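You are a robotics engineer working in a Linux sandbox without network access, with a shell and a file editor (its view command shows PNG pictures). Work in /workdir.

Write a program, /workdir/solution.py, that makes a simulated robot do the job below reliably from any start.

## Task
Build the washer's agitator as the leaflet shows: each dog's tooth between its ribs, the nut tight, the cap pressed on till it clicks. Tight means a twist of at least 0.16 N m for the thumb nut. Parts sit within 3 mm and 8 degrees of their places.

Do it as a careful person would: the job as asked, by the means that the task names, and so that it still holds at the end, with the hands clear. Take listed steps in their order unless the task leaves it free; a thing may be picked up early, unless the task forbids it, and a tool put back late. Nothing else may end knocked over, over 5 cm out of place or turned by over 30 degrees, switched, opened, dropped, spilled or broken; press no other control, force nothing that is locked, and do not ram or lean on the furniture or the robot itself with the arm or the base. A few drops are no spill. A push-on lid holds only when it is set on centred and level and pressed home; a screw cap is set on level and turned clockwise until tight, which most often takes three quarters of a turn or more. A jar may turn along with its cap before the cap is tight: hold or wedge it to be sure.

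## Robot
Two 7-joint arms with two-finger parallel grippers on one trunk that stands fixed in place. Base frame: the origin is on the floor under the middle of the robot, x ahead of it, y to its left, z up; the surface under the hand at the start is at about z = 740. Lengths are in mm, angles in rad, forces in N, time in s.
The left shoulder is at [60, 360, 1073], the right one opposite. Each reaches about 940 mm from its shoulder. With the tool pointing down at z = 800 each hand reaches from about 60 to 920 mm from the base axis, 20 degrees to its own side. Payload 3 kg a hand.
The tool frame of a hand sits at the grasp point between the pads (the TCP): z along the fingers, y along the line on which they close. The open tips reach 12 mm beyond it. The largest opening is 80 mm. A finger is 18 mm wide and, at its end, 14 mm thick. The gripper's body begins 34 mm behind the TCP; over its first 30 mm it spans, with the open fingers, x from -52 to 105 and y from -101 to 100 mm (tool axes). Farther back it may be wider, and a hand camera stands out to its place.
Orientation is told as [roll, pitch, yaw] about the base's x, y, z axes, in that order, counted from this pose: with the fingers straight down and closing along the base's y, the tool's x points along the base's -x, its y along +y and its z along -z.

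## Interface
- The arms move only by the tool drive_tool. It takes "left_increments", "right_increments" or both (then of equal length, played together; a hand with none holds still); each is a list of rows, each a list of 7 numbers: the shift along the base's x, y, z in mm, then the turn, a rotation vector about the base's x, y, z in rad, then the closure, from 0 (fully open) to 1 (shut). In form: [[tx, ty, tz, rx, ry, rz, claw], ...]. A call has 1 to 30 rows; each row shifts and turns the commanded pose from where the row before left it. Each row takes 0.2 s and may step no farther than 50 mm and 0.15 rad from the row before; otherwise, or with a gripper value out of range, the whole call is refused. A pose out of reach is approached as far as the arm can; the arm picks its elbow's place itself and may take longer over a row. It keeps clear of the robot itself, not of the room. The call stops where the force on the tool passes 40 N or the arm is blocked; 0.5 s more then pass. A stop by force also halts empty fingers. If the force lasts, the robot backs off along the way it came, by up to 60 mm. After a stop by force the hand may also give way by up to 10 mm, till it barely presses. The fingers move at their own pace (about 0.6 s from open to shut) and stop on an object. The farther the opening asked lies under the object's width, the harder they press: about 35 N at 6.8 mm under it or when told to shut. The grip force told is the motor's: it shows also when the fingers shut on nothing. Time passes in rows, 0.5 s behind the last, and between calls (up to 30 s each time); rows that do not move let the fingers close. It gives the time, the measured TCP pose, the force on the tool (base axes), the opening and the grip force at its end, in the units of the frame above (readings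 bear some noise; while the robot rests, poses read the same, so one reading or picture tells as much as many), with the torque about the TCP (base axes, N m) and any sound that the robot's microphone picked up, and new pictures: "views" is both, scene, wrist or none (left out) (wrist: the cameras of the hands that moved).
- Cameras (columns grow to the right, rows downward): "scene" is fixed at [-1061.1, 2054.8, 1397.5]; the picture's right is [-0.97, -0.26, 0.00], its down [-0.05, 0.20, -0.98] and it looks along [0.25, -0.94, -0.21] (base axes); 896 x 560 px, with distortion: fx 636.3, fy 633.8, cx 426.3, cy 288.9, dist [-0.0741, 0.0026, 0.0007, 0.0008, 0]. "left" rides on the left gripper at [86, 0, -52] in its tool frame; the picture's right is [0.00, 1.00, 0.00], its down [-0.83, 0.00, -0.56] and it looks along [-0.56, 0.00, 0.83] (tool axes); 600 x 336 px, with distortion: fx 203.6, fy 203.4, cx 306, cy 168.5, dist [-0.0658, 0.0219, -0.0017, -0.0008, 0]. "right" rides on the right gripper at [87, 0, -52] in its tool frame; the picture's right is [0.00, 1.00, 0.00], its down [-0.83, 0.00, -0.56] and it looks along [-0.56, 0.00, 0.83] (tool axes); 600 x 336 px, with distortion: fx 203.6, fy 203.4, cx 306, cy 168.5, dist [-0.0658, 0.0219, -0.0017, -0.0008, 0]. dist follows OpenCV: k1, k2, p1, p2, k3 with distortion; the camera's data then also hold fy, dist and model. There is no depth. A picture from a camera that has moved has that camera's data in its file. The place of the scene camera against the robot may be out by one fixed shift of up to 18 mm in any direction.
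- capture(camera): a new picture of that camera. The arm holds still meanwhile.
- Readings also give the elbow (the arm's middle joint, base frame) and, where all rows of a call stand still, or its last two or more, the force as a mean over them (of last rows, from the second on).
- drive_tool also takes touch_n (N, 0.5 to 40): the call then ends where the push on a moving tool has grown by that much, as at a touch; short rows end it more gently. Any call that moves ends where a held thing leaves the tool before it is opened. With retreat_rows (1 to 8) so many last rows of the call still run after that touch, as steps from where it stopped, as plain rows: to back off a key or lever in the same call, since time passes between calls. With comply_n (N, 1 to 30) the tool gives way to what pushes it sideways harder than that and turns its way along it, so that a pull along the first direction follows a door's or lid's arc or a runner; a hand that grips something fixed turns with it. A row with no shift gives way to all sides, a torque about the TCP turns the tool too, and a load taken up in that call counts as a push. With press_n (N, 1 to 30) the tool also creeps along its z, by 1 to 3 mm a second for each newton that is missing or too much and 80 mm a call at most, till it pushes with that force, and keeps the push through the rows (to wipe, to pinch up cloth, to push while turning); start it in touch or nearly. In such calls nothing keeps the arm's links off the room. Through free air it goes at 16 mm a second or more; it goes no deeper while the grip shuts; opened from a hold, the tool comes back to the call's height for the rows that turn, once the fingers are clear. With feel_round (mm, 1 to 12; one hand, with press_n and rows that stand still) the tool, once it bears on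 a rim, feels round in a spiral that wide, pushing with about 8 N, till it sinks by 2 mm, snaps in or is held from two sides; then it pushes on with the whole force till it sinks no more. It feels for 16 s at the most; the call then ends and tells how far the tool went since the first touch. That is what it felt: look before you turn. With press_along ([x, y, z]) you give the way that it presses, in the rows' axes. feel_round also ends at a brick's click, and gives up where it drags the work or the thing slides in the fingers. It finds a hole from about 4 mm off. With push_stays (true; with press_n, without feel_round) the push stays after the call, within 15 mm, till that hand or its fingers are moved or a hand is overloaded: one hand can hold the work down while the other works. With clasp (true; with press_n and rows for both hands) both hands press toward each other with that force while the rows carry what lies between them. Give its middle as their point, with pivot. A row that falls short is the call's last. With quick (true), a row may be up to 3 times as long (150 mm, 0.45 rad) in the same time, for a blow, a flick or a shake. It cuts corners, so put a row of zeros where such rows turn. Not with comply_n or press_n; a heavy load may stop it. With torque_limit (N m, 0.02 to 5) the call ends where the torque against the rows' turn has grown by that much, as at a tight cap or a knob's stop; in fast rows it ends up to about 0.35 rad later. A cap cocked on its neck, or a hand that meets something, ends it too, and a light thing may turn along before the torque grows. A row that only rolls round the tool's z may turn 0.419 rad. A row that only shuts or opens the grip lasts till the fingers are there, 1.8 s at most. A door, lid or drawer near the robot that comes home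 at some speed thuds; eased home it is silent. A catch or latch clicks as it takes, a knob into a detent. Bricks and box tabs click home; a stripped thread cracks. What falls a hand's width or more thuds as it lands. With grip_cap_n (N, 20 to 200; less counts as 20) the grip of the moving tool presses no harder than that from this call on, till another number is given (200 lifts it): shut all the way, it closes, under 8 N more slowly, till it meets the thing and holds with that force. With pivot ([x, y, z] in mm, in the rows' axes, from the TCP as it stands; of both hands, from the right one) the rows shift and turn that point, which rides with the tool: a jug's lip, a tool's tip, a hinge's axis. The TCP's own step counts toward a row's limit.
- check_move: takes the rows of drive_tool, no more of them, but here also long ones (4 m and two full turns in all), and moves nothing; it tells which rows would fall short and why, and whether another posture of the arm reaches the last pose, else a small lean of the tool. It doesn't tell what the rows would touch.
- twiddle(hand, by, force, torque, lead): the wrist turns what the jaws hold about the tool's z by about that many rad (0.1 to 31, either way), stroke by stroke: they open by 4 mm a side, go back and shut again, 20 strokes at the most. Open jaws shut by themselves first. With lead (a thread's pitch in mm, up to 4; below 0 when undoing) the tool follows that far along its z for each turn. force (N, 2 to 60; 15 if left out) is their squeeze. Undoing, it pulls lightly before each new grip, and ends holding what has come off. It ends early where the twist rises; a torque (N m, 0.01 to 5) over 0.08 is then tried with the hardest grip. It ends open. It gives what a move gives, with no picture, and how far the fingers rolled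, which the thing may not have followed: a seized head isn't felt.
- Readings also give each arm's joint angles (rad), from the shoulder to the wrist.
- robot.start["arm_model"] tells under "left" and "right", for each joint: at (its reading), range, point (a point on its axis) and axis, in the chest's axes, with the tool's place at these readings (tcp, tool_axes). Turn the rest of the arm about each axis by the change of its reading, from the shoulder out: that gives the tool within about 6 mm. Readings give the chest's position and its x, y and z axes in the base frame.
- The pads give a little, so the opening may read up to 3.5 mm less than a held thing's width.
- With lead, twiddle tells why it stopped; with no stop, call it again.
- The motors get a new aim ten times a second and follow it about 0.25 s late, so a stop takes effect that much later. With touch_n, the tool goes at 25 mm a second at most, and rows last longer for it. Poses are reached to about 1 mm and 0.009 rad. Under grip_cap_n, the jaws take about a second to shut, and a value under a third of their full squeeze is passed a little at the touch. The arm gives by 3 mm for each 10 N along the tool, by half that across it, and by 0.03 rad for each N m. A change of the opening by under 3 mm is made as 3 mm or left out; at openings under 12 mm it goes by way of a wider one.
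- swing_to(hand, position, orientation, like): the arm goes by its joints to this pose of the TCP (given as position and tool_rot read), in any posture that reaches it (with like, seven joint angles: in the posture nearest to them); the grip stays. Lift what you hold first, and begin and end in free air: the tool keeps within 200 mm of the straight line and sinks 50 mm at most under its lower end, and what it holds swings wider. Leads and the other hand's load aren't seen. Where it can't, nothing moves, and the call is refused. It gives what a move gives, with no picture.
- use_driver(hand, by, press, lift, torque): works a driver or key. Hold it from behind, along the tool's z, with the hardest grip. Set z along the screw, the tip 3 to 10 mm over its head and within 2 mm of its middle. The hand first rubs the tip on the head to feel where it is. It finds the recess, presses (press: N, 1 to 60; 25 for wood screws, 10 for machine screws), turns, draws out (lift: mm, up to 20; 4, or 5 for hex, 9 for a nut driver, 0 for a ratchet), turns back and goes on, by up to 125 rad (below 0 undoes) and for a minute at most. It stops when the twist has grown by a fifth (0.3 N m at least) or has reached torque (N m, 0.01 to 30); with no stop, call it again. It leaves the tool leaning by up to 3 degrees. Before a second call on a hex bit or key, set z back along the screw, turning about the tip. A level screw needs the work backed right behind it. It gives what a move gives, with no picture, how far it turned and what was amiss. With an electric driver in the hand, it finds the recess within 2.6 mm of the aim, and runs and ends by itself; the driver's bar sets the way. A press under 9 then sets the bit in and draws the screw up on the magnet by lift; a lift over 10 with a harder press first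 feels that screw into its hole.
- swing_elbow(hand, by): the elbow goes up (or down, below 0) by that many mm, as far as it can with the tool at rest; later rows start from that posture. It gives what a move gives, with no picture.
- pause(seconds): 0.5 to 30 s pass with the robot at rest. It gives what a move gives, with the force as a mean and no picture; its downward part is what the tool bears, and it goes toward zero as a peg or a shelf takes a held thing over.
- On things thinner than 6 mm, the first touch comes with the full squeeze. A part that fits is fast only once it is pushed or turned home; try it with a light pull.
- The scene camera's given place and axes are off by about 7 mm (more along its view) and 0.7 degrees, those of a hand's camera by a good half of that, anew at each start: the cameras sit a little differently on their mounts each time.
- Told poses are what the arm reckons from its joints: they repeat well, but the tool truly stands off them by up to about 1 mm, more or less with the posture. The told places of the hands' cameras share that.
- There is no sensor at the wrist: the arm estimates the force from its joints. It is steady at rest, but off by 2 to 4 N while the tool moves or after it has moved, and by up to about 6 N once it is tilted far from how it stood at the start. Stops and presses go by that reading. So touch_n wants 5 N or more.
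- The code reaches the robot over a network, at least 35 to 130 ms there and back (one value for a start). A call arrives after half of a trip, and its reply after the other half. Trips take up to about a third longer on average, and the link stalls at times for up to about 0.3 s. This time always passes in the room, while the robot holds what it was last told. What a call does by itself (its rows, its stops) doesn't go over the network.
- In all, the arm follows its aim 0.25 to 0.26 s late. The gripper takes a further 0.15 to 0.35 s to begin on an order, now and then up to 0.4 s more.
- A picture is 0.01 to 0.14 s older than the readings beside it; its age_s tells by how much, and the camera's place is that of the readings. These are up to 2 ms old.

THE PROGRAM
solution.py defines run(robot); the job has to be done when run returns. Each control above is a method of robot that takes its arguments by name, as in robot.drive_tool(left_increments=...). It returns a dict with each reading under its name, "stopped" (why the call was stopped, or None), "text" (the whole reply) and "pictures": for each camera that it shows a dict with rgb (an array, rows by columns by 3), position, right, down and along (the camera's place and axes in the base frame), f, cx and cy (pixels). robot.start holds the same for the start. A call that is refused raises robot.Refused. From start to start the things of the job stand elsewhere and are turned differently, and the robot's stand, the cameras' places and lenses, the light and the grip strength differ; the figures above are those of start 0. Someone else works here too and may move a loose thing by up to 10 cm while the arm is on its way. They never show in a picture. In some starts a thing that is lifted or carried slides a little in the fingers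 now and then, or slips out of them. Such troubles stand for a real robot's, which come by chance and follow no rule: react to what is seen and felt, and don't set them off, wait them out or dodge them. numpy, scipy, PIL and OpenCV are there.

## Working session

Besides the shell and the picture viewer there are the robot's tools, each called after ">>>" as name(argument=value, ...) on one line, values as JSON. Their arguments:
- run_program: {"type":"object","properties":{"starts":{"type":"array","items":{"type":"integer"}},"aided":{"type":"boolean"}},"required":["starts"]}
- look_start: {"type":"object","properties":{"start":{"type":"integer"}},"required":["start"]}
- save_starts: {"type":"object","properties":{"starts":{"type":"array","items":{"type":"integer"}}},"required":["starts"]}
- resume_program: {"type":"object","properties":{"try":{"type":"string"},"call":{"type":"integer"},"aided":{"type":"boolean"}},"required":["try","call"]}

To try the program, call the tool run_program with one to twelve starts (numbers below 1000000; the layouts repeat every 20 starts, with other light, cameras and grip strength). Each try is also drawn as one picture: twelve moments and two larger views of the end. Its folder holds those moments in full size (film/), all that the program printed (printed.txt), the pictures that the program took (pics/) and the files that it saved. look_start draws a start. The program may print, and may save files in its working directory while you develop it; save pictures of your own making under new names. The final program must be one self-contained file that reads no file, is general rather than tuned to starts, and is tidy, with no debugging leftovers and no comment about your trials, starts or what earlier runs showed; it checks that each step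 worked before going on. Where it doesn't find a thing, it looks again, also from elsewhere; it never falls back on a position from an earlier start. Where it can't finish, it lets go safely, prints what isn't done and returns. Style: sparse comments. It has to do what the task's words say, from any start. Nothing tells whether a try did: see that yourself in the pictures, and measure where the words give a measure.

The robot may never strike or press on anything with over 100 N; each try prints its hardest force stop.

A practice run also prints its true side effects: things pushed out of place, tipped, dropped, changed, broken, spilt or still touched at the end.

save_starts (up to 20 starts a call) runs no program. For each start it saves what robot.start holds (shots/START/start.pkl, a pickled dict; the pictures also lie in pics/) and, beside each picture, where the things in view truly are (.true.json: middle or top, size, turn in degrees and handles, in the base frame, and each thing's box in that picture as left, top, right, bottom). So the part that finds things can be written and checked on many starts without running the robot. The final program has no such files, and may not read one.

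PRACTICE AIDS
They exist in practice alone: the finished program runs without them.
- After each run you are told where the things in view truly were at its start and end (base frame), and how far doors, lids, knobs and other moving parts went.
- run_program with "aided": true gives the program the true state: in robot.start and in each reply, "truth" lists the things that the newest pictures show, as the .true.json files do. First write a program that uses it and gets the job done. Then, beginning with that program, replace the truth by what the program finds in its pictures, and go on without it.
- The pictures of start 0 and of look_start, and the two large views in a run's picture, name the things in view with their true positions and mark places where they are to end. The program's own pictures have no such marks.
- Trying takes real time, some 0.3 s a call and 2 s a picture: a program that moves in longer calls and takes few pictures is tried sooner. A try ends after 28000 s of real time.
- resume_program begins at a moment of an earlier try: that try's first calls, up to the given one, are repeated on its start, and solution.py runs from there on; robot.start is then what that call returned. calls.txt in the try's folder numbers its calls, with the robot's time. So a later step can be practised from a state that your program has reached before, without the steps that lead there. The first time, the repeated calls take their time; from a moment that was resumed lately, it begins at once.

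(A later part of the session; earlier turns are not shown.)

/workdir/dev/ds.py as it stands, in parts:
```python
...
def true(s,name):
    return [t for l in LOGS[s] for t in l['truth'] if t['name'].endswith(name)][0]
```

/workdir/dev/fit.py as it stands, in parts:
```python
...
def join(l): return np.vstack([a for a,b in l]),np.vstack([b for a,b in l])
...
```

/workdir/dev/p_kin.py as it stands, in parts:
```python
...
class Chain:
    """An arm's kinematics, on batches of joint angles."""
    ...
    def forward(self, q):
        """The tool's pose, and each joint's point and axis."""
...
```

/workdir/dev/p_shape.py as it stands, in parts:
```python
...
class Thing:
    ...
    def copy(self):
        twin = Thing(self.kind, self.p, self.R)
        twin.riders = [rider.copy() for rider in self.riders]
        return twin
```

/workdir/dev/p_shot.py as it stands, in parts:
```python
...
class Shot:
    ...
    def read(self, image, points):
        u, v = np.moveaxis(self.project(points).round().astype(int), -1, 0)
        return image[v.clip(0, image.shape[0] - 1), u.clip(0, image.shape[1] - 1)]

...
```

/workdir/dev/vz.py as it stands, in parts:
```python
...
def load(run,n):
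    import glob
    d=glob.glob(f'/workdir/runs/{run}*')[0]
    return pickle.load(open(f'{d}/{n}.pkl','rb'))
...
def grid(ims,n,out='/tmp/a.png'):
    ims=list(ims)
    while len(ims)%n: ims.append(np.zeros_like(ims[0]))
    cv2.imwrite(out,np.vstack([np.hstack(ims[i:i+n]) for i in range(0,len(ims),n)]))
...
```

```bash
cd /workdir; cat shots/0/pics/000_right.true.json | tr -d ' \n' | cut -c1-1500; echo; ls runs/010_start0 runs/010_start0/pics | head -80; cat runs/010_start0/printed.txt | cut -c1-260 | head -40; cat dev/lib1.py dev/lib2.py; cat solution.py | tail -30
```

```text
{"time_s":0.0,"things":[{"name":"agitatorbase","centre":[448.0,19.0,841.0],"size":[200.0,200.0,203.0],"yaw":100.0,"tilt":0,"foot_top_z":[740.0,943.0],"box":[437,-9,597,52]},{"name":"thrustring","centre":[583.0,252.0,748.0],"size":[48.0,48.0,9.0],"yaw":-98.0,"tilt":0,"foot_top_z":[744.0,753.0],"box":[597,61,623,93]},{"name":"ratchetcam","centre":[589.0,357.0,753.0],"size":[82.0,82.0,18.0],"yaw":-98.0,"tilt":0,"foot_top_z":[744.0,762.0],"handles":[[589.0,357.0,756.0]]},{"name":"ratchetdog","centre":[424.0,367.0,753.0],"size":[13.0,25.0,18.0],"yaw":-88.0,"tilt":0,"foot_top_z":[744.0,762.0]},{"name":"ratchetdog","centre":[413.0,291.0,753.0],"size":[13.0,25.0,18.0],"yaw":-113.0,"tilt":0,"foot_top_z":[744.0,762.0]},{"name":"ratchetdog","centre":[493.0,355.0,753.0],"size":[13.0,25.0,18.0],"yaw":-106.0,"tilt":0,"foot_top_z":[744.0,762.0]},{"name":"ratchetdog","centre":[482.0,284.0,753.0],"size":[13.0,25.0,18.0],"yaw":-78.0,"tilt":0,"foot_top_z":[744.0,762.0]},{"name":"spiralauger","centre":[581.0,-317.0,796.0],"size":[128.0,128.0,105.0],"yaw":-89.0,"tilt":0,"foot_top_z":[744.0,849.0],"handles":[[581.0,-317.0,827.0]],"box":[219,24,308,114]},{"name":"agitatorcap","centre":[452.0,-387.0,767.0],"size":[57.0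,57.0,46.0],"yaw":-89.0,"tilt":0,"foot_top_z":[744.0,790.0]},{"name":"blueaugertray","centre":[521.0,-318.0,746.0],"size":[250.0,310.0,12.0],"yaw":-89.0,"tilt":0,"foot_top_z":[740.0,752.0],"box":[165,-3,355,130]},{"name":"blueratchettray","centre":[508.0,323.0,746.0],"size":[250.0,310.

runs/010_start0:
calls.txt
dog0_after.pkl
dog0_high.pkl
dog0_hover.pkl
dog0_low.pkl
dog0_pre.pkl
dog1_after.pkl
dog1_high.pkl
dog1_hover.pkl
dog1_low.pkl
dog1_pre.pkl
dog2_after.pkl
dog2_high.pkl
dog2_hover.pkl
dog2_low.pkl
dog2_pre.pkl
dog3_after.pkl
dog3_high.pkl
dog3_hover.pkl
dog3_low.pkl
dog3_pre.pkl
dogs_done.pkl
film
film.png
pics
printed.txt
solution.py

runs/010_start0/pics:
038_left.json
038_left.png
042_left.json
042_left.png
049_left.json
049_left.png
051_left.json
051_left.png
053_left.json
053_left.png
057_left.json
057_left.png
061_left.json
061_left.png
067_left.json
067_left.png
070_left.json
070_left.png
072_left.json
072_left.png
076_left.json
076_left.png
080_left.json
080_left.png
086_left.json
086_left.png
088_left.json
088_left.png
090_left.json
090_left.png
094_left.json
094_left.png
097_left.json
097_left.png
105_left.json
105_left.png
107_left.json
107_left.png
109_left.json
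109_left.png
113_left.json
113_left.png
115_left.json
115_left.png
plan (np.float64(-0.13574540431352625), 1, array([ 0.09014628, -0.2496052 ,  0.0100405 ,  2.58517506, -0.48356304,
        0.80222397, -1.41122415]))
swing t 50.0 p [493.9 357.8 993.9] cmd [493.9 357.6 994. ] rot [-0.001, 0.347, -1.85] gap 38.6 0.1 F [ 1.5 -3.4 -1.3] [0.56, -0.23, 0.14] None []
[0.079, -0.248, 0.021, 2.583, -0.478, 0.803, -1.415] 3.6000000000000014
pre t 51.8 p [493.8 357.7 798.7] cmd [493.9 357.6 799. ] rot [-0.002, 0.349, -1.85] gap 41.6 0.1 F [ 0.4 -1.2 -0.3] [0.12, -0.05, 0.13] None []
down t 53.7 p [494.1 357.6 765.9] cmd [493.9 357.6 766.4] rot [-0.002, 0.349, -1.848] gap 41.6 0.0 F [ 1.3 -1.3  0.7] [0.18, -0.03, 0.15] None []
shut t 55.5 p [494.  357.6 765.9] cmd [493.9 357.6 766.4] rot [-0.002, 0.349, -1.85] gap 24.2 34.9 F [ 1.2 -1.5  0.7] [0.19, -0.04, 0.15] None []
high t 60.8 p [420.8  30.6 983.9] cmd [421.6  30.1 984. ] rot [-0.002, 0.349, 2.531] gap 24.2 35.1 F [ 0.1  0.4 -0.7] [-0.05, -0.03, -0.09] None []
hover t 62.8 p [420.8  29.8 873.4] cmd [421.6  30.1 873.4] rot [-0.002, 0.349, 2.531] gap 24.2 34.7 F [1.5 0.3 0.6] [-0.08, 0.16, -0.06] None []
down t 65.5 p [421.2  29.6 855.9] cmd [421.6  30.1 855. ] rot [-0.002, 0.349, 2.531] gap 24.2 34.7 F [2.  0.  1.9] [0.04, 0.14, 0.13] None []
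open t 67.1 p [421.3  29.7 855.9] cmd [421.6  30.1 855. ] rot [-0.002, 0.349, 2.531] gap 32.2 0.0 F [ 2.  -0.1  1.9] [0.04, 0.14, 0.13] None []
plan (np.float64(0.5333892730311809), 0, array([-0.48791367, -0.22571944,  0.75977319,  2.45816531, -0.18565335,
        1.01334714, -1.00309148]))
swing t 72.3 p [480.9 286.3 993.9] cmd [481.6 286.  994. ] rot [0.002, 0.349, -1.358] gap 32.2 0.1 F [ 1.7 -2.6  0. ] [0.51, 0.11, 0.04] None []
[-0.449, -0.22, 0.721, 2.461, -0.197, 1.014, -0.991] 3.3999999999999915
pre t 74.1 p [481.3 286.  798.9] cmd [481.6 286.  799. ] rot [0.002, 0.349, -1.359] gap 42.1 0.1 F [ 0.9 -1.7 -0.5] [0.33, 0.09, -0.02] None []
down t 76.0 p [481.5 285.7 766.4] cmd [481.6 286.  766.4] rot [0.002, 0.349, -1.359] gap 42.1 0.1 F [ 1.2 -0.9  0.5] [0.32, 0.12, 0.27] None []
shut t 77.7 p [481.5 285.8 766.4] cmd [481.6 286.  766.4] rot [0.002, 0.349, -1.359] gap 24.2 35.3 F [ 1.3 -0.8  0.4] [0.32, 0.13, 0.26] None []
high t 81.7 p [436.4  -8.  984.2] cmd [436.9  -7.4 984. ] rot [0.002, 0.349, -2.185] gap 24.2 34.4 F [ 2.1  0.3 -0.2] [-0.12, 0.06, 0.19] None []
hover t 83.7 p [437.   -7.3 873.4] cmd [436.9  -7.4 873.4] rot [0.002, 0.349, -2.183] gap 24.2 35.1 F [1.1 0.1 0.4] [0.17, -0.09, 0.11] None []
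down t 86.4 p [437.3  -7.5 856.4] cmd [436.9  -7.4 855. ] rot [0.0, 0.349, -2.183] gap 24.2 34.9 F [ 1.1 -0.4  2.8] [0.25, 0.04, 0.09] None []
open t 88.0 p [437.2  -7.4 855.2] cmd [436.9  -7.4 855. ] rot [0.002, 0.349, -2.183] gap 32.2 0.2 F [ 1.1 -0.9  1.6] [0.26, 0.18, 0.1] None []
plan (np.float64(0.3411196426732994), 0, array([-1.7758995 ,  1.02459404,  2.02676342,  2.63015492, -1.12827557,
        1.58174266, -0.61667633]))
swing t 93.2 p [423.9 369.  994.2] cmd [423.9 369.  994. ] rot [-0.002, 0.347, -1.536] gap 32.2 0.0 F [ 1.3 -1.2 -1. ] [0.23, 0.07, 0.23] None []
[-1.777, 1.021, 2.028, 2.628, -1.124, 1.58, -0.618] 3.4000000000000057
pre t 95.0 p [423.8 369.2 799.3] cmd [423.9 369.  799. ] rot [-0.003, 0.349, -1.536] gap 42.1 0.1 F [ 0.4 -0.8  0. ] [0.11, 0.1, 0.16] None []
down t 96.9 p [423.6 369.5 766.5] cmd [423.9 369.  766.4] rot [-0.004, 0.347, -1.536] gap 42.1 0.0 F [ 0.1 -1.   1.1] [0.03, -0.04, 0.18] None []
shut t 98.1 p [423.5 369.4 766.6] cmd [423.9 369.  766.4] rot [-0.004, 0.347, -1.536] gap 24.2 34.8 F [ 0.  -0.9  1.1] [0.03, -0.04, 0.18] None []
high t 102.4 p [474.5   7.9 983.6] cmd [474.4   7.9 984. ] rot [0.0, 0.349, -0.616] gap 24.2 35.2 F [-0.2 -0.3 -0.8] [0.18, 0.13, 0.09] None []
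hover t 104.5 p [473.8   8.3 873. ] cmd [474.4   7.9 873.4] rot [0.0, 0.349, -0.607] gap 24.2 35.0 F [ 0.2  0.2 -0.9] [-0.1, 0.04, 0.32] None []
down t 107.1 p [474.4   8.  856.1] cmd [474.4   7.9 855. ] rot [0.0, 0.349, -0.609] gap 24.2 34.9 F [-0.5  0.5  2.9] [-0.03, 0.0, 0.26] None []
open t 108.5 p [474.5   8.2 855.3] cmd [474.4   7.9 855. ] rot [0.0, 0.349, -0.609] gap 32.2 0.1 F [-0.5 -0.2 -0.1] [0.19, -0.14, 0.11] None []
plan (np.float64(0.2616798480375033), 0, array([ 1.4103072 , -0.90518535, -1.01419315,  2.70470112, -1.09749915,
        1.39020717, -0.87865445]))
swing t 112.2 p [469.5  47.3 969.2] cmd [413.8 292.8 994. ] rot [0.256, 0.428, -0.77] gap 32.2 0.1 F [-0.1 -1.4 -1. ] [0.24, -0.07, 0.09] stopped (left hand): the force on the tool passed its limit at 57 N (the readings are from after the stop); the commanded 
[-0.108, 0.421, 0.942, 1.943, -0.552, 1.457, 0.251] 1.9000000000000057
pre t 113.1 p [473.4  49.4 945.3] cmd [473.4  49.4 945.3] rot [0.256, 0.426, -0.759] gap 35.2 0.1 F [ 2.7 -0.3 -0.8] [0.42, 0.25, 0.2] stopped in row 2 (left hand): the force on the tool passed its limit at 40 N (the readings are from after the stop); the comm
down t 114.2 p [474.2  51.  945. ] cmd [474.2  51.  945. ] rot [0.26, 0.433, -0.765] gap 40.5 0.1 F [7.2 4.4 2.6] [0.17, 0.21, 0.1] stopped in row 1 (left hand): the force on the tool changed by as much as was asked; the commanded pose now lies on the row's li
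shut t 115.3 p [471.1  48.6 943.7] cmd [474.2  51.  945. ] rot [0.262, 0.433, -0.765] gap 0.0 25.3 F [ 0.3 -0.8 -1.9] [0.4, 0.12, 0.18] None ['stops so far: 2, the hardest at 57 N']
import math, pickle
import numpy as np
from scipy.spatial.transform import Rotation as Rot
D=math.radians
R0 = np.diag([-1.0, 1.0, -1.0])
def rot(roll=0.0, pitch=0.0, yaw=0.0):
    return Rot.from_euler('xyz', [roll, pitch, yaw]).as_matrix() @ R0
def ex(a): return np.array([math.cos(a),math.sin(a),0])
UP=np.array([0,0,1.])
class Arm:
    def __init__(s, robot, side):
        s.robot, s.side = robot, side
        s.read(robot.start); s.cp,s.cR=s.p,s.R
        s.claw = 1 - s.gap/80 if s.gap < 79 else 0.0
        if s.r[side+'_grip_force']>5: s.claw=1.0
    def read(s, r):
        s.r = r
        s.p = np.array(r[s.side+'_position'], float)
        s.R = rot(*r[s.side+'_tool_rot'])
        s.gap = r[s.side+'_finger_gap']
        s.F = np.array(r[s.side+'_wrist_force'])
        return r
    def pr(s,t=''):
        r=s.r; k=s.side
        print(t,'t',r['time_s'],'p',s.p,'cmd',s.cp.round(1),'rot',r[k+'_tool_rot'],'gap',s.gap,r[k+'_grip_force'],'F',s.F,r[k+'_ft_torque'],r['stopped'],[l for l in r['text'].split('\n') if not l.startswith(('left','right','chest','time'))])
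    def rows(s, rows, **kw):
        r = s.robot.drive_tool(**{s.side+'_increments': [[float(v) for v in x] for x in rows]}, **kw)
        s.read(r)
        for x in rows: s.cp=s.cp+x[:3]; s.cR=Rot.from_rotvec(x[3:6]).as_matrix()@s.cR
        if r['stopped'] or 'press_n' in kw: s.cp,s.cR=s.p,s.R
        return r
    def go(s, p=None, R=None, gap=None, step=45, astep=0.14, hold=0, **kw):
        p = s.cp if p is None else np.array(p, float)
        R = s.cR if R is None else R
        if gap is not None: s.claw = 1-gap/80
        d = p - s.cp
        w = Rot.from_matrix(R @ s.cR.T).as_rotvec()
        n = max(1, int(math.ceil(max(np.linalg.norm(d)/step, np.linalg.norm(w)/astep))))
        rows = [[*(d/n), *(w/n), s.claw]]*n + [[0]*6+[s.claw]]*hold
        while len(rows) > 30:
            r=s.rows(rows[:30], **kw); rows = rows[30:]
            if r['stopped']: return r
        return s.rows(rows, **kw)
    def swing(s,p,yaw0,yaw1,th0,th1,gap=None):
        n=int(abs(yaw1-yaw0)/1.5)+1; p0=s.cp
        for i in range(1,n+1): s.go(p0+(np.array(p)-p0)*i/n, rot(0,th0+(th1-th0)*i/n,yaw0+(yaw1-yaw0)*i/n),gap)
    def snap(s, name=None):
        r = s.robot.capture(camera=s.side)
        pic = r['pictures'][s.side]
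        if name:
            pickle.dump(dict(pic, tcp=s.p, R=s.R, gap=s.gap, truth=r.get('truth')), open(name+'.pkl','wb'))
        return pic
    def cam_at(s, c, R, **kw):
        return s.go(np.array(c) - R @ np.array([86.5,0,-52]), R, **kw)
def plan(A, options):
    best=None
    for k,st in enumerate(options):
        q=A.ch.postures(st[0][0],lean(*st[0][1:]))
        if not len(q): continue
        e=A.ch.follow(q,path(st))[1]; i=e.argmax()
        if best is None or e[i]>best[0]: best=(e[i],k,q[i])
    print('plan',best)
    st=options[best[1]]
    t=A.r['time_s']
    r=A.robot.swing_to(hand=A.side,position=[float(v) for v in st[0][0]],orientation=[0,float(st[0][2]),float(wrap(st[0][1]))],like=[float(v) for v in best[2]])
    A.read(r); A.cp,A.cR=st[0][0],lean(*st[0][1:]); A.pr('swing'); print(r[A.side+'_joint angles'], r['time_s']-t)
    return st
def leg(A,a,b,**kw):
    n=int(abs(b[1]-a[1])/2)+1
    for i in range(1,n+1): A.go(a[0]+(b[0]-a[0])*i/n,lean(a[1]+(b[1]-a[1])*i/n,a[2]+(b[2]-a[2])*i/n),**kw)
def off(az,u,h=2.5): return heading(az)*h+UP*u
def mk(robot):
    L, Rr = Arm(robot,'left'), Arm(robot,'right')
    for A in (L,Rr): A.ch=Chain(robot.start['arm_model'][A.side] if 'arm_model' in robot.start else AM[A.side],np.array([0,0,1073.]))
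    return L,Rr
import numpy as np
def show(r):
    print(r['time_s'],r['right_position'],r['right_tool_rot'],r['right_joint angles'],r['right_elbow'],r['stopped'],[l for l in r['text'].split('\n') if not l.startswith(('left_','right_','chest','time'))])
    return np.array(r['right_position'])
def run(robot):
    p=show(robot.start)
    for y in (-200,-280,-360,-440):
        for x in (300,320,340,360,380):
            t=robot.check_move(right_increments=[[x-p[0],y-p[1],0,0,0,0,0],[0,0,900-p[2],0,0,0,0],[0,0,-70,0,0,0,0],[0,0,-73,0,0,0,0]])['text']
            print(x,y,t[28:150])
    def go(q,n,c=0.4):
        nonlocal p
        d=(np.array(q)-p)/n; p=show(robot.drive_tool(right_increments=[[*map(float,d),0,0,0,c]]*n))
    go([358,-293,1000],10); go([358,-293,900],3); go([358,-293,800],3); go([358,-293,760],3); go([358,-293,900],4); go([387,-369,906],4,0.05); go([387,-369,811],3,0.05)
```

```bash
cd /workdir; ls runs/00[3-7]*/ ; ls /tmp/*.png
```

```text
runs/003_start0/:
base.pkl
calls.txt
film
film.png
leaf0.pkl
leaf1.pkl
leaf2.pkl
leaf3.pkl
leaf4.pkl
leaf5.pkl
leaf6.pkl
pics
printed.txt
solution.py
trayL.pkl
trayR.pkl
trayR2.pkl

runs/004_start0/:
aug0.pkl
aug1.pkl
base0.pkl
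base1.pkl
base2.pkl
base3.pkl
base4.pkl
brg0.pkl
brg1.pkl
calls.txt
cam0.pkl
cam1.pkl
cam2.pkl
cam3.pkl
cam4.pkl
cam5.pkl
cap1.pkl
dog0.pkl
dog1.pkl
dog2.pkl
film
film.png
nut0.pkl
nut1.pkl
pics
printed.txt
ring0.pkl
ring1.pkl
solution.py

runs/005_start0/:
calls.txt
film
film.png
g_0_0.pkl
g_0_90.pkl
g_0_m90.pkl
g_0_under.pkl
g_100_0.pkl
g_100_90.pkl
g_50_0.pkl
g_50_90.pkl
g_80_0.pkl
g_80_90.pkl
g_80_m90.pkl
g_80_under.pkl
own_0_0.pkl
own_0_90.pkl
own_100_0.pkl
own_100_90.pkl
own_50_0.pkl
own_50_90.pkl
own_80_0.pkl
own_80_90.pkl
pics
printed.txt
solution.py

runs/006_start0/:
film
film.png
pics
printed.txt
solution.py

runs/007_start0/:
calls.txt
film
film.png
pics
printed.txt
solution.py
/tmp/a.png
/tmp/b.png
```

```bash
cd /workdir/dev; export OMP_NUM_THREADS=1 OPENBLAS_NUM_THREADS=1; python -c "
from vz import *
ims=[cv2.resize(cv2.rotate(load('003',n)['rgb'][...,::-1].copy(),cv2.ROTATE_180),None,fx=1.3,fy=1.3,interpolation=cv2.INTER_CUBIC) for n in ('leaf0','leaf1','leaf2','leaf3')]
ims+=[cv2.resize(cv2.rotate(load('010',n)['rgb'][...,::-1].copy(),cv2.ROTATE_180),None,fx=1.3,fy=1.3,interpolation=cv2.INTER_CUBIC) for n in ('dog1_high','dog1_after')]
grid(ims,2)"; cat ../runs/010_start0/solution.py | tail -50
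```

```text
def path(stations, reach=70.0, angle=0.25):
    """Poses along straight legs through stations of (point, azimuth, tilt)."""
    poses = []
    for (p0, a0, t0), (p1, a1, t1) in zip(stations, stations[1:]):
        n = int(max(np.linalg.norm(p1 - p0) / reach, math.hypot(a1 - a0, t1 - t0) / angle)) + 1
        for s in np.arange(1, n + 1) / n:
            poses.append((p0 + s * (p1 - p0), lean(a0 + s * (a1 - a0), t0 + s * (t1 - t0))))
    return poses
AM={'left': {'at': [0.01326, -0.23038, 0.02845, 2.22372, 0.00681, 1.14825, 0.03875], 'range': [[-2.86234, 2.86234], [-1.72788, 1.72788], [-2.86234, 2.86234], [0.10472, 3.03687], [-2.86234, 2.86234], [-0.57596, 3.12414], [-3.64774, 2.07694]], 'point': [[60.0, 360.0, 0.0], [60.0, 360.0, 0.0], [-12.2, 361.0, 307.6], [68.1, 357.5, 326.5], [451.8, 342.4, 244.3], [451.8, 342.4, 244.3], [539.8, 339.0, 137.3]], 'axis': [[0.0, 0.0, -1.0], [0.0132, 0.9999, 0.0], [0.2284, -0.003, -0.9736], [0.0409, 0.9991, 0.0065], [-0.9114, 0.0347, 0.4101], [0.0382, 0.9993, 0.0003], [-0.0001, -0.0003, 1.0]], 'slides': [False, False, False, False, False, False, False], 'tcp': [539.8, 339.1, 37.3], 'tool_axes': [[-1.0, -0.0006, -0.0001], [-0.0006, 1.0, 0.0003], [0.0001, 0.0003, -1.0]]}, 'right': {'at': [0.10978, 0.05603, 0.08308, 2.06822, -0.00559, 1.01805, 0.19618], 'range': [[-2.86234, 2.86234], [-1.72788, 1.72788], [-2.86234, 2.86234], [0.10472, 3.03687], [-2.86234, 2.86234], [-0.57596, 3.12414], [-3.64774, 2.07694]], 'point': [[60.0, -360.0, 0.0], [60.0, -360.0, 0.0], [77.6, -358.1, 315.5], [158.4, -342.3, 310.9], [521.5, -270.7, 179.4], [521.5, -270.7, 179.4], [607.8, -253.6, 72.3]], 'axis': [[0.0, 0.0, 1.0], [-0.1096, 0.994, 0.0], [0.0556, 0.0061, 0.9984], [-0.1916, 0.9815, 0.0046], [0.8346, 0.1654, -0.5254], [-0.1945, 0.9809, -0.0001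], [-0.0004, -0.0002, -1.0]], 'slides': [False, False, False, False, False, False, False], 'tcp': [607.8, -253.7, -27.7], 'tool_axes': [[-1.0, 0.0004, 0.0004], [0.0004, 1.0, -0.0002], [-0.0004, -0.0002, -1.0]]}}
def plan(A, options):
    best=None
    for k,st in enumerate(options):
        q=A.ch.postures(st[0][0],lean(*st[0][1:]))
        if not len(q): continue
        e=A.ch.follow(q,path(st))[1]; i=e.argmax()
        if best is None or e[i]>best[0]: best=(e[i],k,q[i])
    print('plan',best)
    st=options[best[1]]
    t=A.r['time_s']
    r=A.robot.swing_to(hand=A.side,position=[float(v) for v in st[0][0]],orientation=[0,float(st[0][2]),float(wrap(st[0][1]))],like=[float(v) for v in best[2]])
    A.read(r); A.cp,A.cR=st[0][0],lean(*st[0][1:]); A.pr('swing'); print(r[A.side+'_joint angles'], r['time_s']-t)
    return st
def leg(A,a,b,**kw):
    n=int(abs(b[1]-a[1])/2)+1
    for i in range(1,n+1): A.go(a[0]+(b[0]-a[0])*i/n,lean(a[1]+(b[1]-a[1])*i/n,a[2]+(b[2]-a[2])*i/n),**kw)
def off(az,u,h=2.5): return heading(az)*h+UP*u
def mk(robot):
    L, Rr = Arm(robot,'left'), Arm(robot,'right')
    for A in (L,Rr): A.ch=Chain(robot.start['arm_model'][A.side] if 'arm_model' in robot.start else AM[A.side],np.array([0,0,1073.]))
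    return L,Rr
def run(robot):
    L,Rr=mk(robot)
    B=np.array([448.0,19.0,740]); th=D(20)
    dogs=[(493.3,355.7,-106),(482,284,-78),(424,367,-88),(413,291,-113)]
    for k,(x,y,a) in enumerate(dogs):
        d=np.array([x,y,744.]); a0=D(a); pa=D(145+90*k)
        pin=B+heading(pa)*30+heading(pa+math.pi/2)*6+UP*94
        o=lambda az,u: off(az,u,-2)
        st=plan(L,[[(d+o(a0,250),a0,th),(d+o(a0,22),a0,th),(d+o(a0,250),a0,th),(pin+o(a1,150),a1,th),(pin+o(a1,22),a1,th)] for a1 in (pa,pa-2*math.pi,pa-4*math.pi) if abs(a1-a0)<4.5])
        a1=st[-1][1]
        L.go(d+o(a0,55),gap=42,hold=1); L.snap('dog%d_pre'%k); L.pr('pre')
        L.go(d+o(a0,22.4),step=10,touch_n=8); L.pr('down')
        L.go(gap=0); L.pr('shut')
        L.go(st[2][0]); leg(L,st[2],st[3],hold=1); L.snap('dog%d_high'%k); L.pr('high')
        L.go(pin+o(a1,22.4+12+5),step=20,hold=1); L.snap('dog%d_hover'%k); L.pr('hover')
        L.go(pin+o(a1,21),step=2,touch_n=6); L.pr('down'); L.snap('dog%d_low'%k)
        L.go(gap=32,hold=2); L.pr('open')
        L.go(pin+o(a1,160),step=25); L.snap('dog%d_after'%k)
    L.go([480,19,1000],rot(),hold=1); L.snap('dogs_done')
    L.go([450,400,1050],rot())
```

View /tmp/a.png

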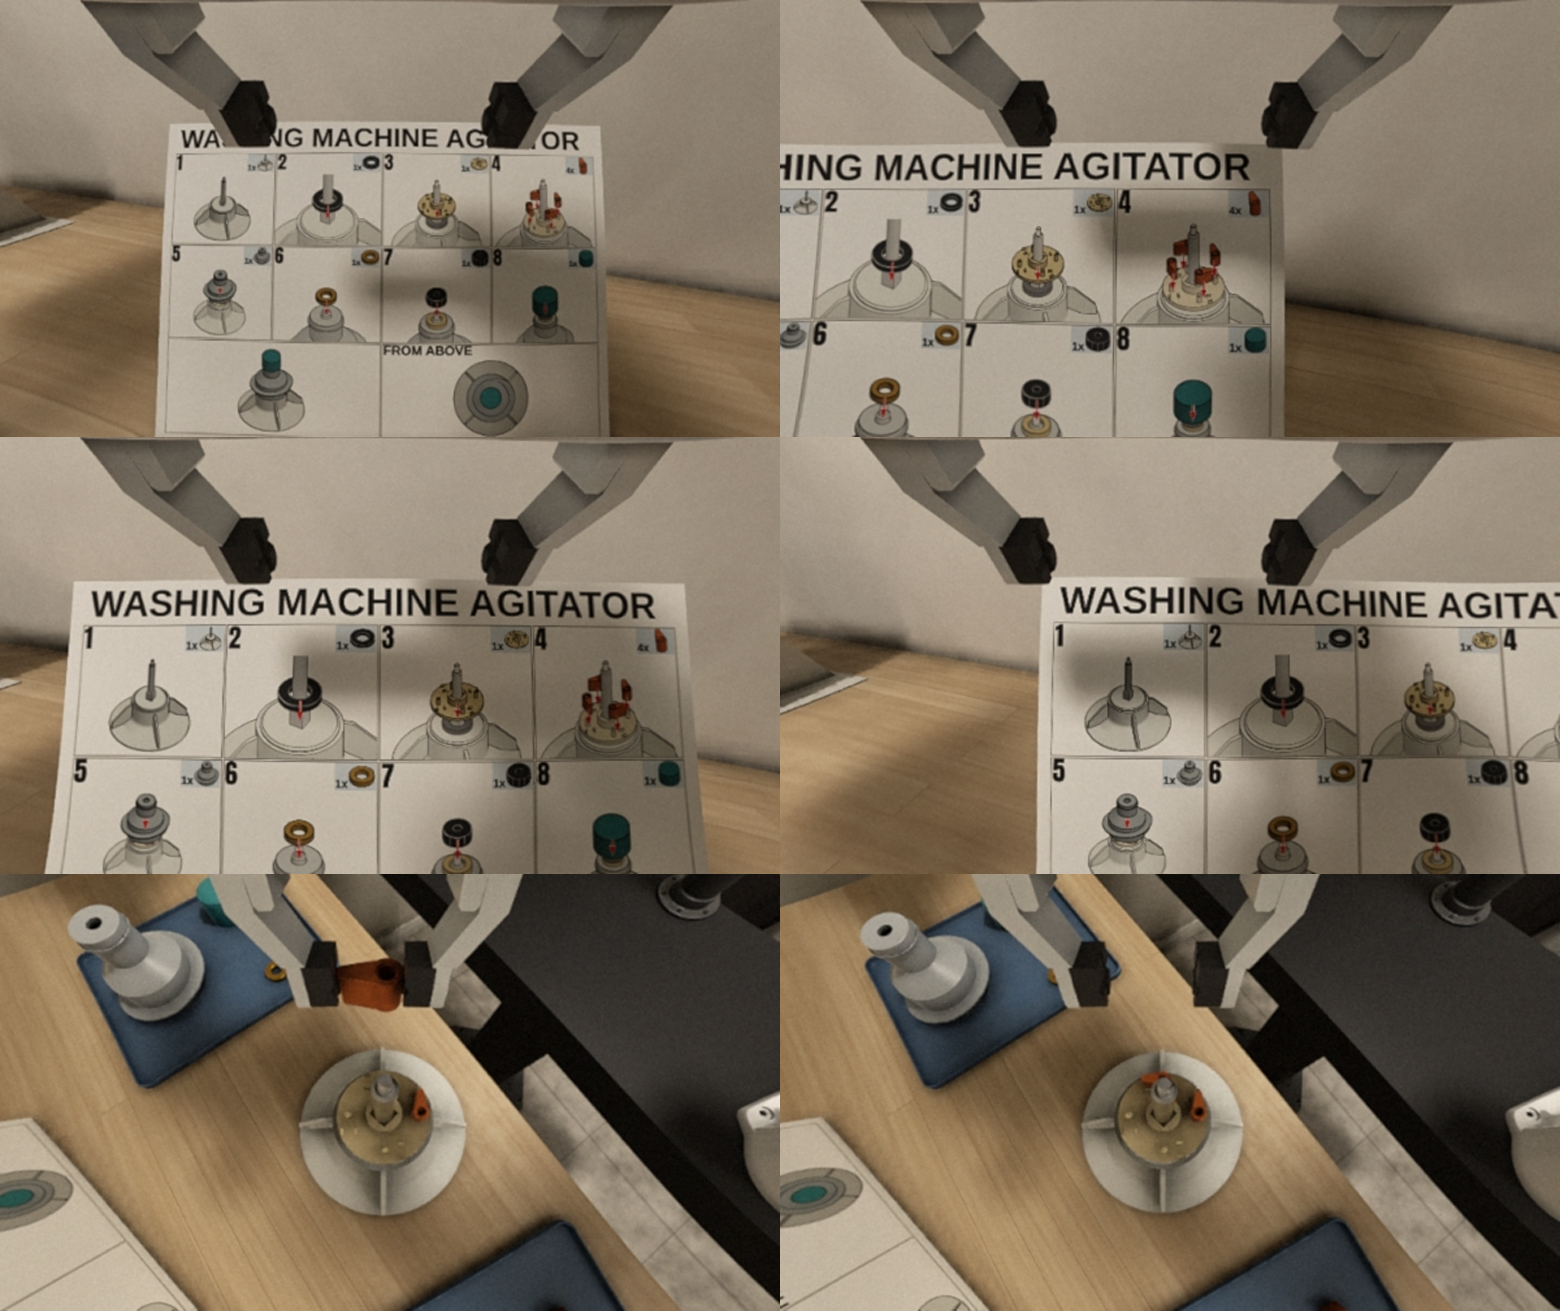

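```bash
cd /workdir; cut -c1-330 runs/019_start10/printed.txt; cut -c1-300 runs/018_start10/printed.txt | head -20; cut -c1-300 runs/017_start15/printed.txt | head -20; for r in runs/016*; do echo $r; cut -c1-200 $r/printed.txt | head; done
```

```text
0.0 [655.5, -200.5, 1046.1] [0.0, 0.0, 0.001] [0.188, 0.227, 0.079, 1.84, -0.019, 1.077, 0.274] [206.8, -325.1, 1363.0] None []
300 -200 
320 -200 
340 -200 
360 -200 
380 -200 
300 -280  row 3, 4 (row 3: joint 2, 4 at its end (1 is at the shoulder); short by 70.0 mm and 0.0 rad; another posture of the arm r
320 -280 
340 -280 
360 -280 
380 -280 
300 -360  row 2, 3, 4 (row 2: joint 2, 4 at its end (1 is at the shoulder); short by 46.0 mm and 0.0 rad; another posture of the ar
320 -360 
340 -360 
360 -360 
380 -360 
300 -440  row 3, 4 (row 3: joint 2, 4 at its end (1 is at the shoulder); short by 70.0 mm and 0.0 rad; another posture of the arm r
320 -440 
340 -440 
360 -440 
380 -440 
4.3 [357.4, -293.0, 999.5] [0.002, -0.003, 0.0] [0.18, -0.709, 0.047, 2.911, 0.038, 0.935, 0.192] [-81.0, -382.1, 1366.9] None ["right joints allow a turn about the tool's z of: [2.793, -4.712]"]
5.5 [357.5, -292.2, 901.1] [0.0, 0.002, 0.002] [0.178, -0.408, 0.059, 3.012, 0.047, 0.539, 0.19] [10.0, -364.1, 1395.9] None ["right joints allow a turn about the tool's z of: [2.618, -4.538]"]
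6.6 [358.4, -292.9, 800.1] [0.0, 0.0, 0.002] [0.152, 0.068, 0.056, 2.988, -0.047, 0.086, 0.251] [162.0, -340.1, 1382.9] None ["right joints allow a turn about the tool's z of: [2.793, -4.363]"]
7.8 [358.3, -293.9, 759.0] [0.0, 0.0, 0.002] [0.218, 0.272, -0.024, 2.944, -0.093, -0.073, 0.284] [220.9, -326.9, 1355.0] None ["right joints allow a turn about the tool's z of: [2.793, -4.887]"]
9.2 [357.9, -293.3, 900.1] [0.0, -0.004, 0.0] [0.14, -0.408, 0.105, 3.016, 0.082, 0.531, 0.166] [9.0, -357.9, 1396.2] None ["right joints allow a turn about the tool's z of: [2.618, -4.538]"]
10.6 [386.5, -368.1, 905.4] [0.002, 0.0, 0.002] [-0.003, -0.349, -0.028, 2.946, -0.014, 0.545, -0.019] [29.0, -362.1, 1398.0] None ["right joints allow a turn about the tool's z of: [2.793, -4.363]"]
11.8 [387.0, -369.3, 811.6] [0.0, -0.002, 0.0] [0.003, 0.047, -0.028, 2.936, 0.012, 0.157, -0.038] [157.2, -362.3, 1385.0] None ["right joints allow a turn about the tool's z of: [2.094, -3.665]"]
219.8 [386.1, -369.3, 906.0] [0.002, -0.003, 0.003] [1.009, -0.799, -1.243, 2.866, -1.026, 0.915, 0.675] [15.2, -577.9, 1312.0] [-0.9, 0.5, 1.0] None ["right joints allow a turn about the tool's z of: [2.793, -4.538]"]
every row is in reach
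221.2 [386.7, -369.6, 891.3] [0.002, -0.003, 0.003] [1.045, -0.75, -1.304, 2.868, -1.059, 0.852, 0.689] [29.0, -572.1, 1318.9] [0.0, -0.7, 1.3] None ["right joints allow a turn about the tool's z of: [1.92, -4.538]"]
222.0 [387.0, -369.6, 876.3] [0.002, -0.003, 0.003] [1.096, -0.71, -1.379, 2.864, -1.101, 0.798, 0.71] [43.0, -570.1, 1322.9] [0.5, -0.4, 1.9] None ["right joints allow a turn about the tool's z of: [1.92, -4.538]"]
222.9 [386.9, -369.6, 860.8] [0.0, -0.003, 0.003] [1.155, -0.66, -1.457, 2.861, -1.134, 0.733, 0.733] [59.9, -562.9, 1329.0] [0.6, 0.1, -0.6] None ["right joints allow a turn about the tool's z of: [1.745, -4.538]"]
223.7 [386.5, -369.4, 845.5] [0.002, -0.003, 0.001] [1.236, -0.611, -1.555, 2.852, -1.173, 0.67, 0.759] [78.0, -557.0, 1332.9] [0.5, 0.2, 1.1] None ["right joints allow a turn about the tool's z of: [1.745, -0.349]"]
225.0 [386.7, -369.1, 830.8] [0.002, -0.003, 0.003] [1.344, -0.358, -1.632, 2.871, -0.99, 0.428, 0.651] [114.2, -491.0, 1367.1] [-0.4, 0.3, -0.1] None ["right joints allow a turn about the tool's z of: [1.92, 0.0]"]
40.8 [381.9, -158.0, 1082.8] [0.0, 0.593, -1.569] [0.545, 0.778, 0.951, 1.145, -0.73, 2.075, -0.213] None ['left hand out of reach, approached as far as the arm can: row 3 (row 3: the arm would meet the other arm; short by 34.0 mm and 0.0 rad)', "left joints allow a turn about the tool's z of: [0.0,
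[449.9, -399.7, 1119.6] [104.9, -363.0, 1395.9] [243.8, 170.0, 1264.0]
{'stopped': None, 'text': 'left hand would fall short: row 1, 2 (row 1: the arm would meet the other arm; short by 40.0 mm and 0.0 rad; another posture of the arm reaches the last pose)', 'left hand would fall short': 'row 1, 2 (row 1: the arm would meet the other arm; short by 40.0 mm and 0.0 rad; 
42.1 [381.9, -158.1, 1082.5] [0.002, 0.593, -1.569] [0.545, 0.778, 0.951, 1.143, -0.731, 2.077, -0.213] None ['left hand out of reach, approached as far as the arm can: row 1 (row 1: the arm would meet the other arm; short by 40.0 mm and 0.0 rad)', "left joints allow a turn about the tool's z of: [0
every row is in reach
43.5 [382.6, 2.7, 1082.4] [0.002, 0.593, -1.571] [-0.182, 0.269, 1.262, 1.887, -0.499, 1.737, -0.37] None ["left joints allow a turn about the tool's z of: [3.84, -2.443]"]
runs/016_start10
base4 the left arm finds no way there
cap Upset('the right hand was stopped: stopped in row 3 (right hand): the arm was blocked; the commanded pose is now the measured one') [10.]
runs/016_start13
base4 the left arm finds no way there
runs/016_start15
base3 the left hand fell short of its aim
base4 the left arm finds no way there
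base5 the left hand fell short of its aim
base6 the left hand fell short of its aim
base7 the left hand fell short of its aim
base8 the left hand fell short of its aim
tray the left hand fell short of its aim
tray2 the left hand fell short of its aim
ring Upset('the left hand fell short of its aim') [18.83533686 22.70837965 29.96739555 29.96739555 29.96739555 29.96739555
 18.99137692 21.39234745 31.33918753 38.65720687 44.48924762 28.22176713]
runs/016_start3
base0 the left arm finds no way there
base4 the left arm finds no way there
base0 the right arm finds no way there
base5 the right arm finds no way there
runs/016_start6
base4 the left arm finds no way there
base0 the right arm finds no way there
base1 the right arm finds no way there
base5 the right arm finds no way there
runs/016_start8
base4 the left arm finds no way there
```

```bash
cd /workdir; python - <<'E'
import json,glob
for s in range(20):
    T={}
    for f in glob.glob(f'shots/{s}/pics/*.true.json'):
        for t in json.load(open(f))['things']:
            T[(t['name'],tuple(t['centre']))]=t
    print(s,' '.join('%s(%d,%d)'%(k[0].split()[-1][:4],k[1][0],k[1][1]) for k in sorted(T) if k[0].split()[-1] in('base','ring','cam','dog','auger','cap','nut','bearing','leaflet')))
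print({k[0] for k in T})
E
```

```text
0 base(448,19) cap(452,-387) leaf(843,-16) cam(589,357) dog(413,291) dog(424,367) dog(482,284) dog(493,355) auge(581,-317) ring(583,252)
1 base(524,-48) cap(445,-453) leaf(819,-43) bear(441,-310) cam(579,306) dog(419,267) dog(431,190) dog(489,276) dog(499,204) auge(576,-386) ring(605,204) nut(416,-377)
2 base(517,76) cap(453,-312) leaf(831,142) bear(432,-171) cam(574,467) dog(405,384) dog(410,462) dog(475,384) dog(480,456) auge(575,-230) ring(579,362) nut(415,-240)
3 base(601,6) cap(500,-376) bear(475,-235) cam(652,337) dog(486,247) dog(487,325) dog(556,250) dog(557,322) auge(619,-290) ring(660,232) nut(460,-305)
4 base(585,-55) cap(499,-398) bear(475,-257) cam(624,261) dog(460,246) dog(461,168) dog(530,244) dog(531,172) auge(619,-314) ring(635,156) nut(459,-327)
5 base(494,-22) cap(449,-377) leaf(824,-56) bear(445,-234) cam(577,359) dog(417,319) dog(429,243) dog(486,328) dog(497,257) auge(580,-310) ring(603,256) nut(420,-301)
6 base(602,46) cap(505,-287) bear(504,-144) cam(618,409) dog(454,318) dog(454,396) dog(524,322) dog(524,394) auge(637,-222) ring(628,304) nut(477,-210)
7 base(435,4) cap(399,-357) leaf(786,-88) bear(377,-216) cam(527,355) dog(353,283) dog(362,360) dog(423,278) dog(431,350) auge(520,-274) ring(525,250) nut(360,-285)
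8 base(483,38) cap(443,-323) leaf(818,-76) bear(437,-180) cam(571,356) dog(398,281) dog(406,359) dog(468,278) dog(475,350) auge(573,-254) ring(570,250) nut(413,-247)
9 base(470,-101) cap(500,-461) bear(502,-317) cam(620,278) dog(456,256) dog(460,178) dog(526,257) dog(530,185) auge(633,-399) ring(635,174) nut(474,-383)
10 base(407,-18) cap(387,-369) leaf(787,-77) cam(552,355) dog(385,268) dog(387,346) dog(455,270) dog(457,342) auge(518,-303) ring(559,250) nut(358,-293)
11 base(585,84) cap(494,-248) bear(490,-104) cam(634,459) dog(470,444) dog(471,367) dog(540,371) dog(540,443) auge(625,-181) ring(645,355) nut(465,-171)
12 base(462,-67) cap(403,-466) leaf(764,56) bear(385,-324) cam(530,265) dog(356,194) dog(365,271) dog(426,189) dog(435,261) auge(527,-386) ring(528,160) nut(367,-393)
13 base(449,-56) cap(385,-422) leaf(793,-86) cam(519,286) dog(347,210) dog(354,287) dog(416,207) dog(423,279) auge(522,-368) ring(519,180) nut(363,-343)
14 base(469,-60) cap(498,-405) bear(475,-264) cam(623,297) dog(455,213) dog(459,291) dog(525,213) dog(528,285) auge(619,-321) ring(628,191) nut(459,-333)
15 base(383,-115) cap(401,-508) leaf(773,-191) bear(371,-368) cam(529,235) dog(366,207) dog(373,129) dog(436,211) dog(442,139) auge(517,-419) ring(548,131) nut(358,-438)
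16 base(388,42) cap(378,-344) leaf(768,9) bear(397,-202) cam(520,386) dog(351,305) dog(356,382) dog(421,304) dog(426,376) auge(518,-298) ring(524,280) nut(361,-264)
17 base(542,-21) cap(499,-374) leaf(887,-69) bear(496,-230) cam(636,310) dog(473,289) dog(476,212) dog(543,290) dog(546,218) auge(630,-307) ring(651,205) nut(470,-297)
18 base(460,-20) leaf(766,50) bear(403,-225) cam(526,369) dog(366,330) dog(378,253) dog(436,339) dog(447,268) auge(535,-305) ring(553,267)
19 base(449,-34) cap(433,-392) leaf(844,-32) cam(590,349) dog(412,287) dog(425,363) dog(482,279) dog(494,350) auge(568,-335) ring(582,244) nut(409,-313)
{'blue ratchet tray', 'ratchet cam', 'agitator leaflet', 'agitator base', 'ratchet dog', 'thrust ring', 'spiral auger', 'blue auger tray', 'thumb nut', 'agitator cap'}
```

```bash
cd /workdir/dev; export OMP_NUM_THREADS=1 OPENBLAS_NUM_THREADS=1; python - <<'E'
exec(open('p_kin.py').read()); from am import AM
np.set_printoptions(precision=3,suppress=True,linewidth=170)
c=Chain(AM['right'],np.array([0,0,1073.]))
Q=np.array([[1.009,-0.799,-1.243,2.866,-1.026,0.915,0.675],[1.155,-0.66,-1.457,2.861,-1.134,0.733,0.733],[1.236,-0.611,-1.555,2.852,-1.173,0.67,0.759],[1.344,-0.358,-1.632,2.871,-0.99,0.428,0.651],
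[0.18,-0.709,0.047,2.911,0.038,0.935,0.192],[0.178,-0.408,0.059,3.012,0.047,0.539,0.19],[0.152,0.068,0.056,2.988,-0.047,0.086,0.251],[0.218,0.272,-0.024,2.944,-0.093,-0.073,0.284],[0.11,0.056,0.084,2.068,-0.005,1.018,0.195],[0.578,0.159,0.199,2.208,-0.051,0.798,1.688],[0.545,0.778,0.951,1.145,-0.73,2.075,-0.213],[0,0.8,0,.7,0,1.5,0]])
at,R,pts,ax=c.forward(Q)
J=np.concatenate([np.cross(ax,at[:,None]-pts)/300,ax],2)
print(np.linalg.svd(J,compute_uv=False)[:,-1]); print(pts[:,3])
import pickle,glob
for f in sorted(glob.glob('../runs/01[56]*/log.pkl')):
  L=pickle.load(open(f,'rb'))
  for side in('left','right'):
    c=Chain(AM[side],np.array([0,0,1073.])); Q=np.array([l['q'] for l in L if l['side']==side])
    at,R,pts,ax=c.forward(Q); J=np.concatenate([np.cross(ax,at[:,None]-pts)/300,ax],2)
    print(np.linalg.svd(J,compute_uv=False)[:,-1].round(2))
E
```

```text
[0.388 0.307 0.278 0.168 0.545 0.44  0.085 0.167 0.463 0.467 0.243 0.089]
[[  15.341 -577.584 1312.415]
 [  59.726 -563.563 1328.379]
 [  78.706 -557.3   1332.574]
 [ 114.285 -490.993 1367.193]
 [ -81.589 -381.867 1366.478]
 [  10.116 -364.07  1395.723]
 [ 161.727 -339.778 1382.673]
 [ 220.851 -326.423 1355.232]
 [ 158.372 -342.205 1383.903]
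 [ 159.865 -275.428 1372.213]
 [ 244.045 -169.962 1264.473]
 [ 344.137 -360.023 1234.001]]
[0.33 0.4  0.39 0.39 0.45 0.49 0.45 0.45 0.31 0.44 0.48 0.47 0.48 0.32 0.21 0.42 0.44]
[0.33 0.38 0.36 0.37 0.45 0.48 0.46 0.3  0.46 0.44 0.51 0.4  0.21 0.26 0.27]
[0.33 0.46 0.41 0.42 0.46 0.38 0.46 0.38 0.35 0.35 0.32 0.26 0.48 0.48 0.15 0.2  0.39 0.38]
[0.34 0.42 0.38 0.33 0.46 0.5  0.48 0.31 0.47 0.48 0.53 0.35 0.18 0.1 ]
[0.33 0.41 0.36 0.38 0.44 0.49 0.45 0.44 0.31 0.46 0.47 0.48 0.49 0.29 0.25 0.36 0.4 ]
[0.34 0.44 0.41 0.39 0.46 0.51 0.4  0.45 0.33 0.45 0.37 0.44 0.24 0.08 0.38]
[0.33 0.35 0.34 0.32 0.44 0.45 0.44 0.42 0.28 0.47 0.43 0.43 0.5  0.19 0.16 0.32 0.38]
[0.33 0.42 0.41 0.41 0.47 0.51 0.33 0.43 0.34 0.43 0.37 0.39 0.23 0.07 0.33 0.25]
[0.34 0.41 0.23 0.33 0.38 0.34 0.38 0.47 0.35 0.38 0.49 0.46 0.47 0.48 0.49 0.47]
[0.33 0.21 0.43 0.43 0.42 0.38 0.35 0.41 0.39 0.48 0.44 0.27 0.27 0.32]
[0.33 0.12 0.43 0.3  0.44 0.43 0.41 0.42 0.3  0.41 0.49 0.46 0.47 0.29 0.26 0.3  0.43]
[0.33 0.41 0.41 0.39 0.34 0.37 0.37 0.35 0.46 0.46 0.33 0.26 0.28]
[0.33 0.38 0.41 0.39 0.46 0.48 0.46 0.45 0.31 0.45 0.47 0.42 0.48 0.25 0.23 0.46 0.46]
[0.34 0.32 0.31 0.23 0.16 0.18 0.41 0.29 0.44 0.31 0.39 0.33 0.37 0.23 0.16 0.25]
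```

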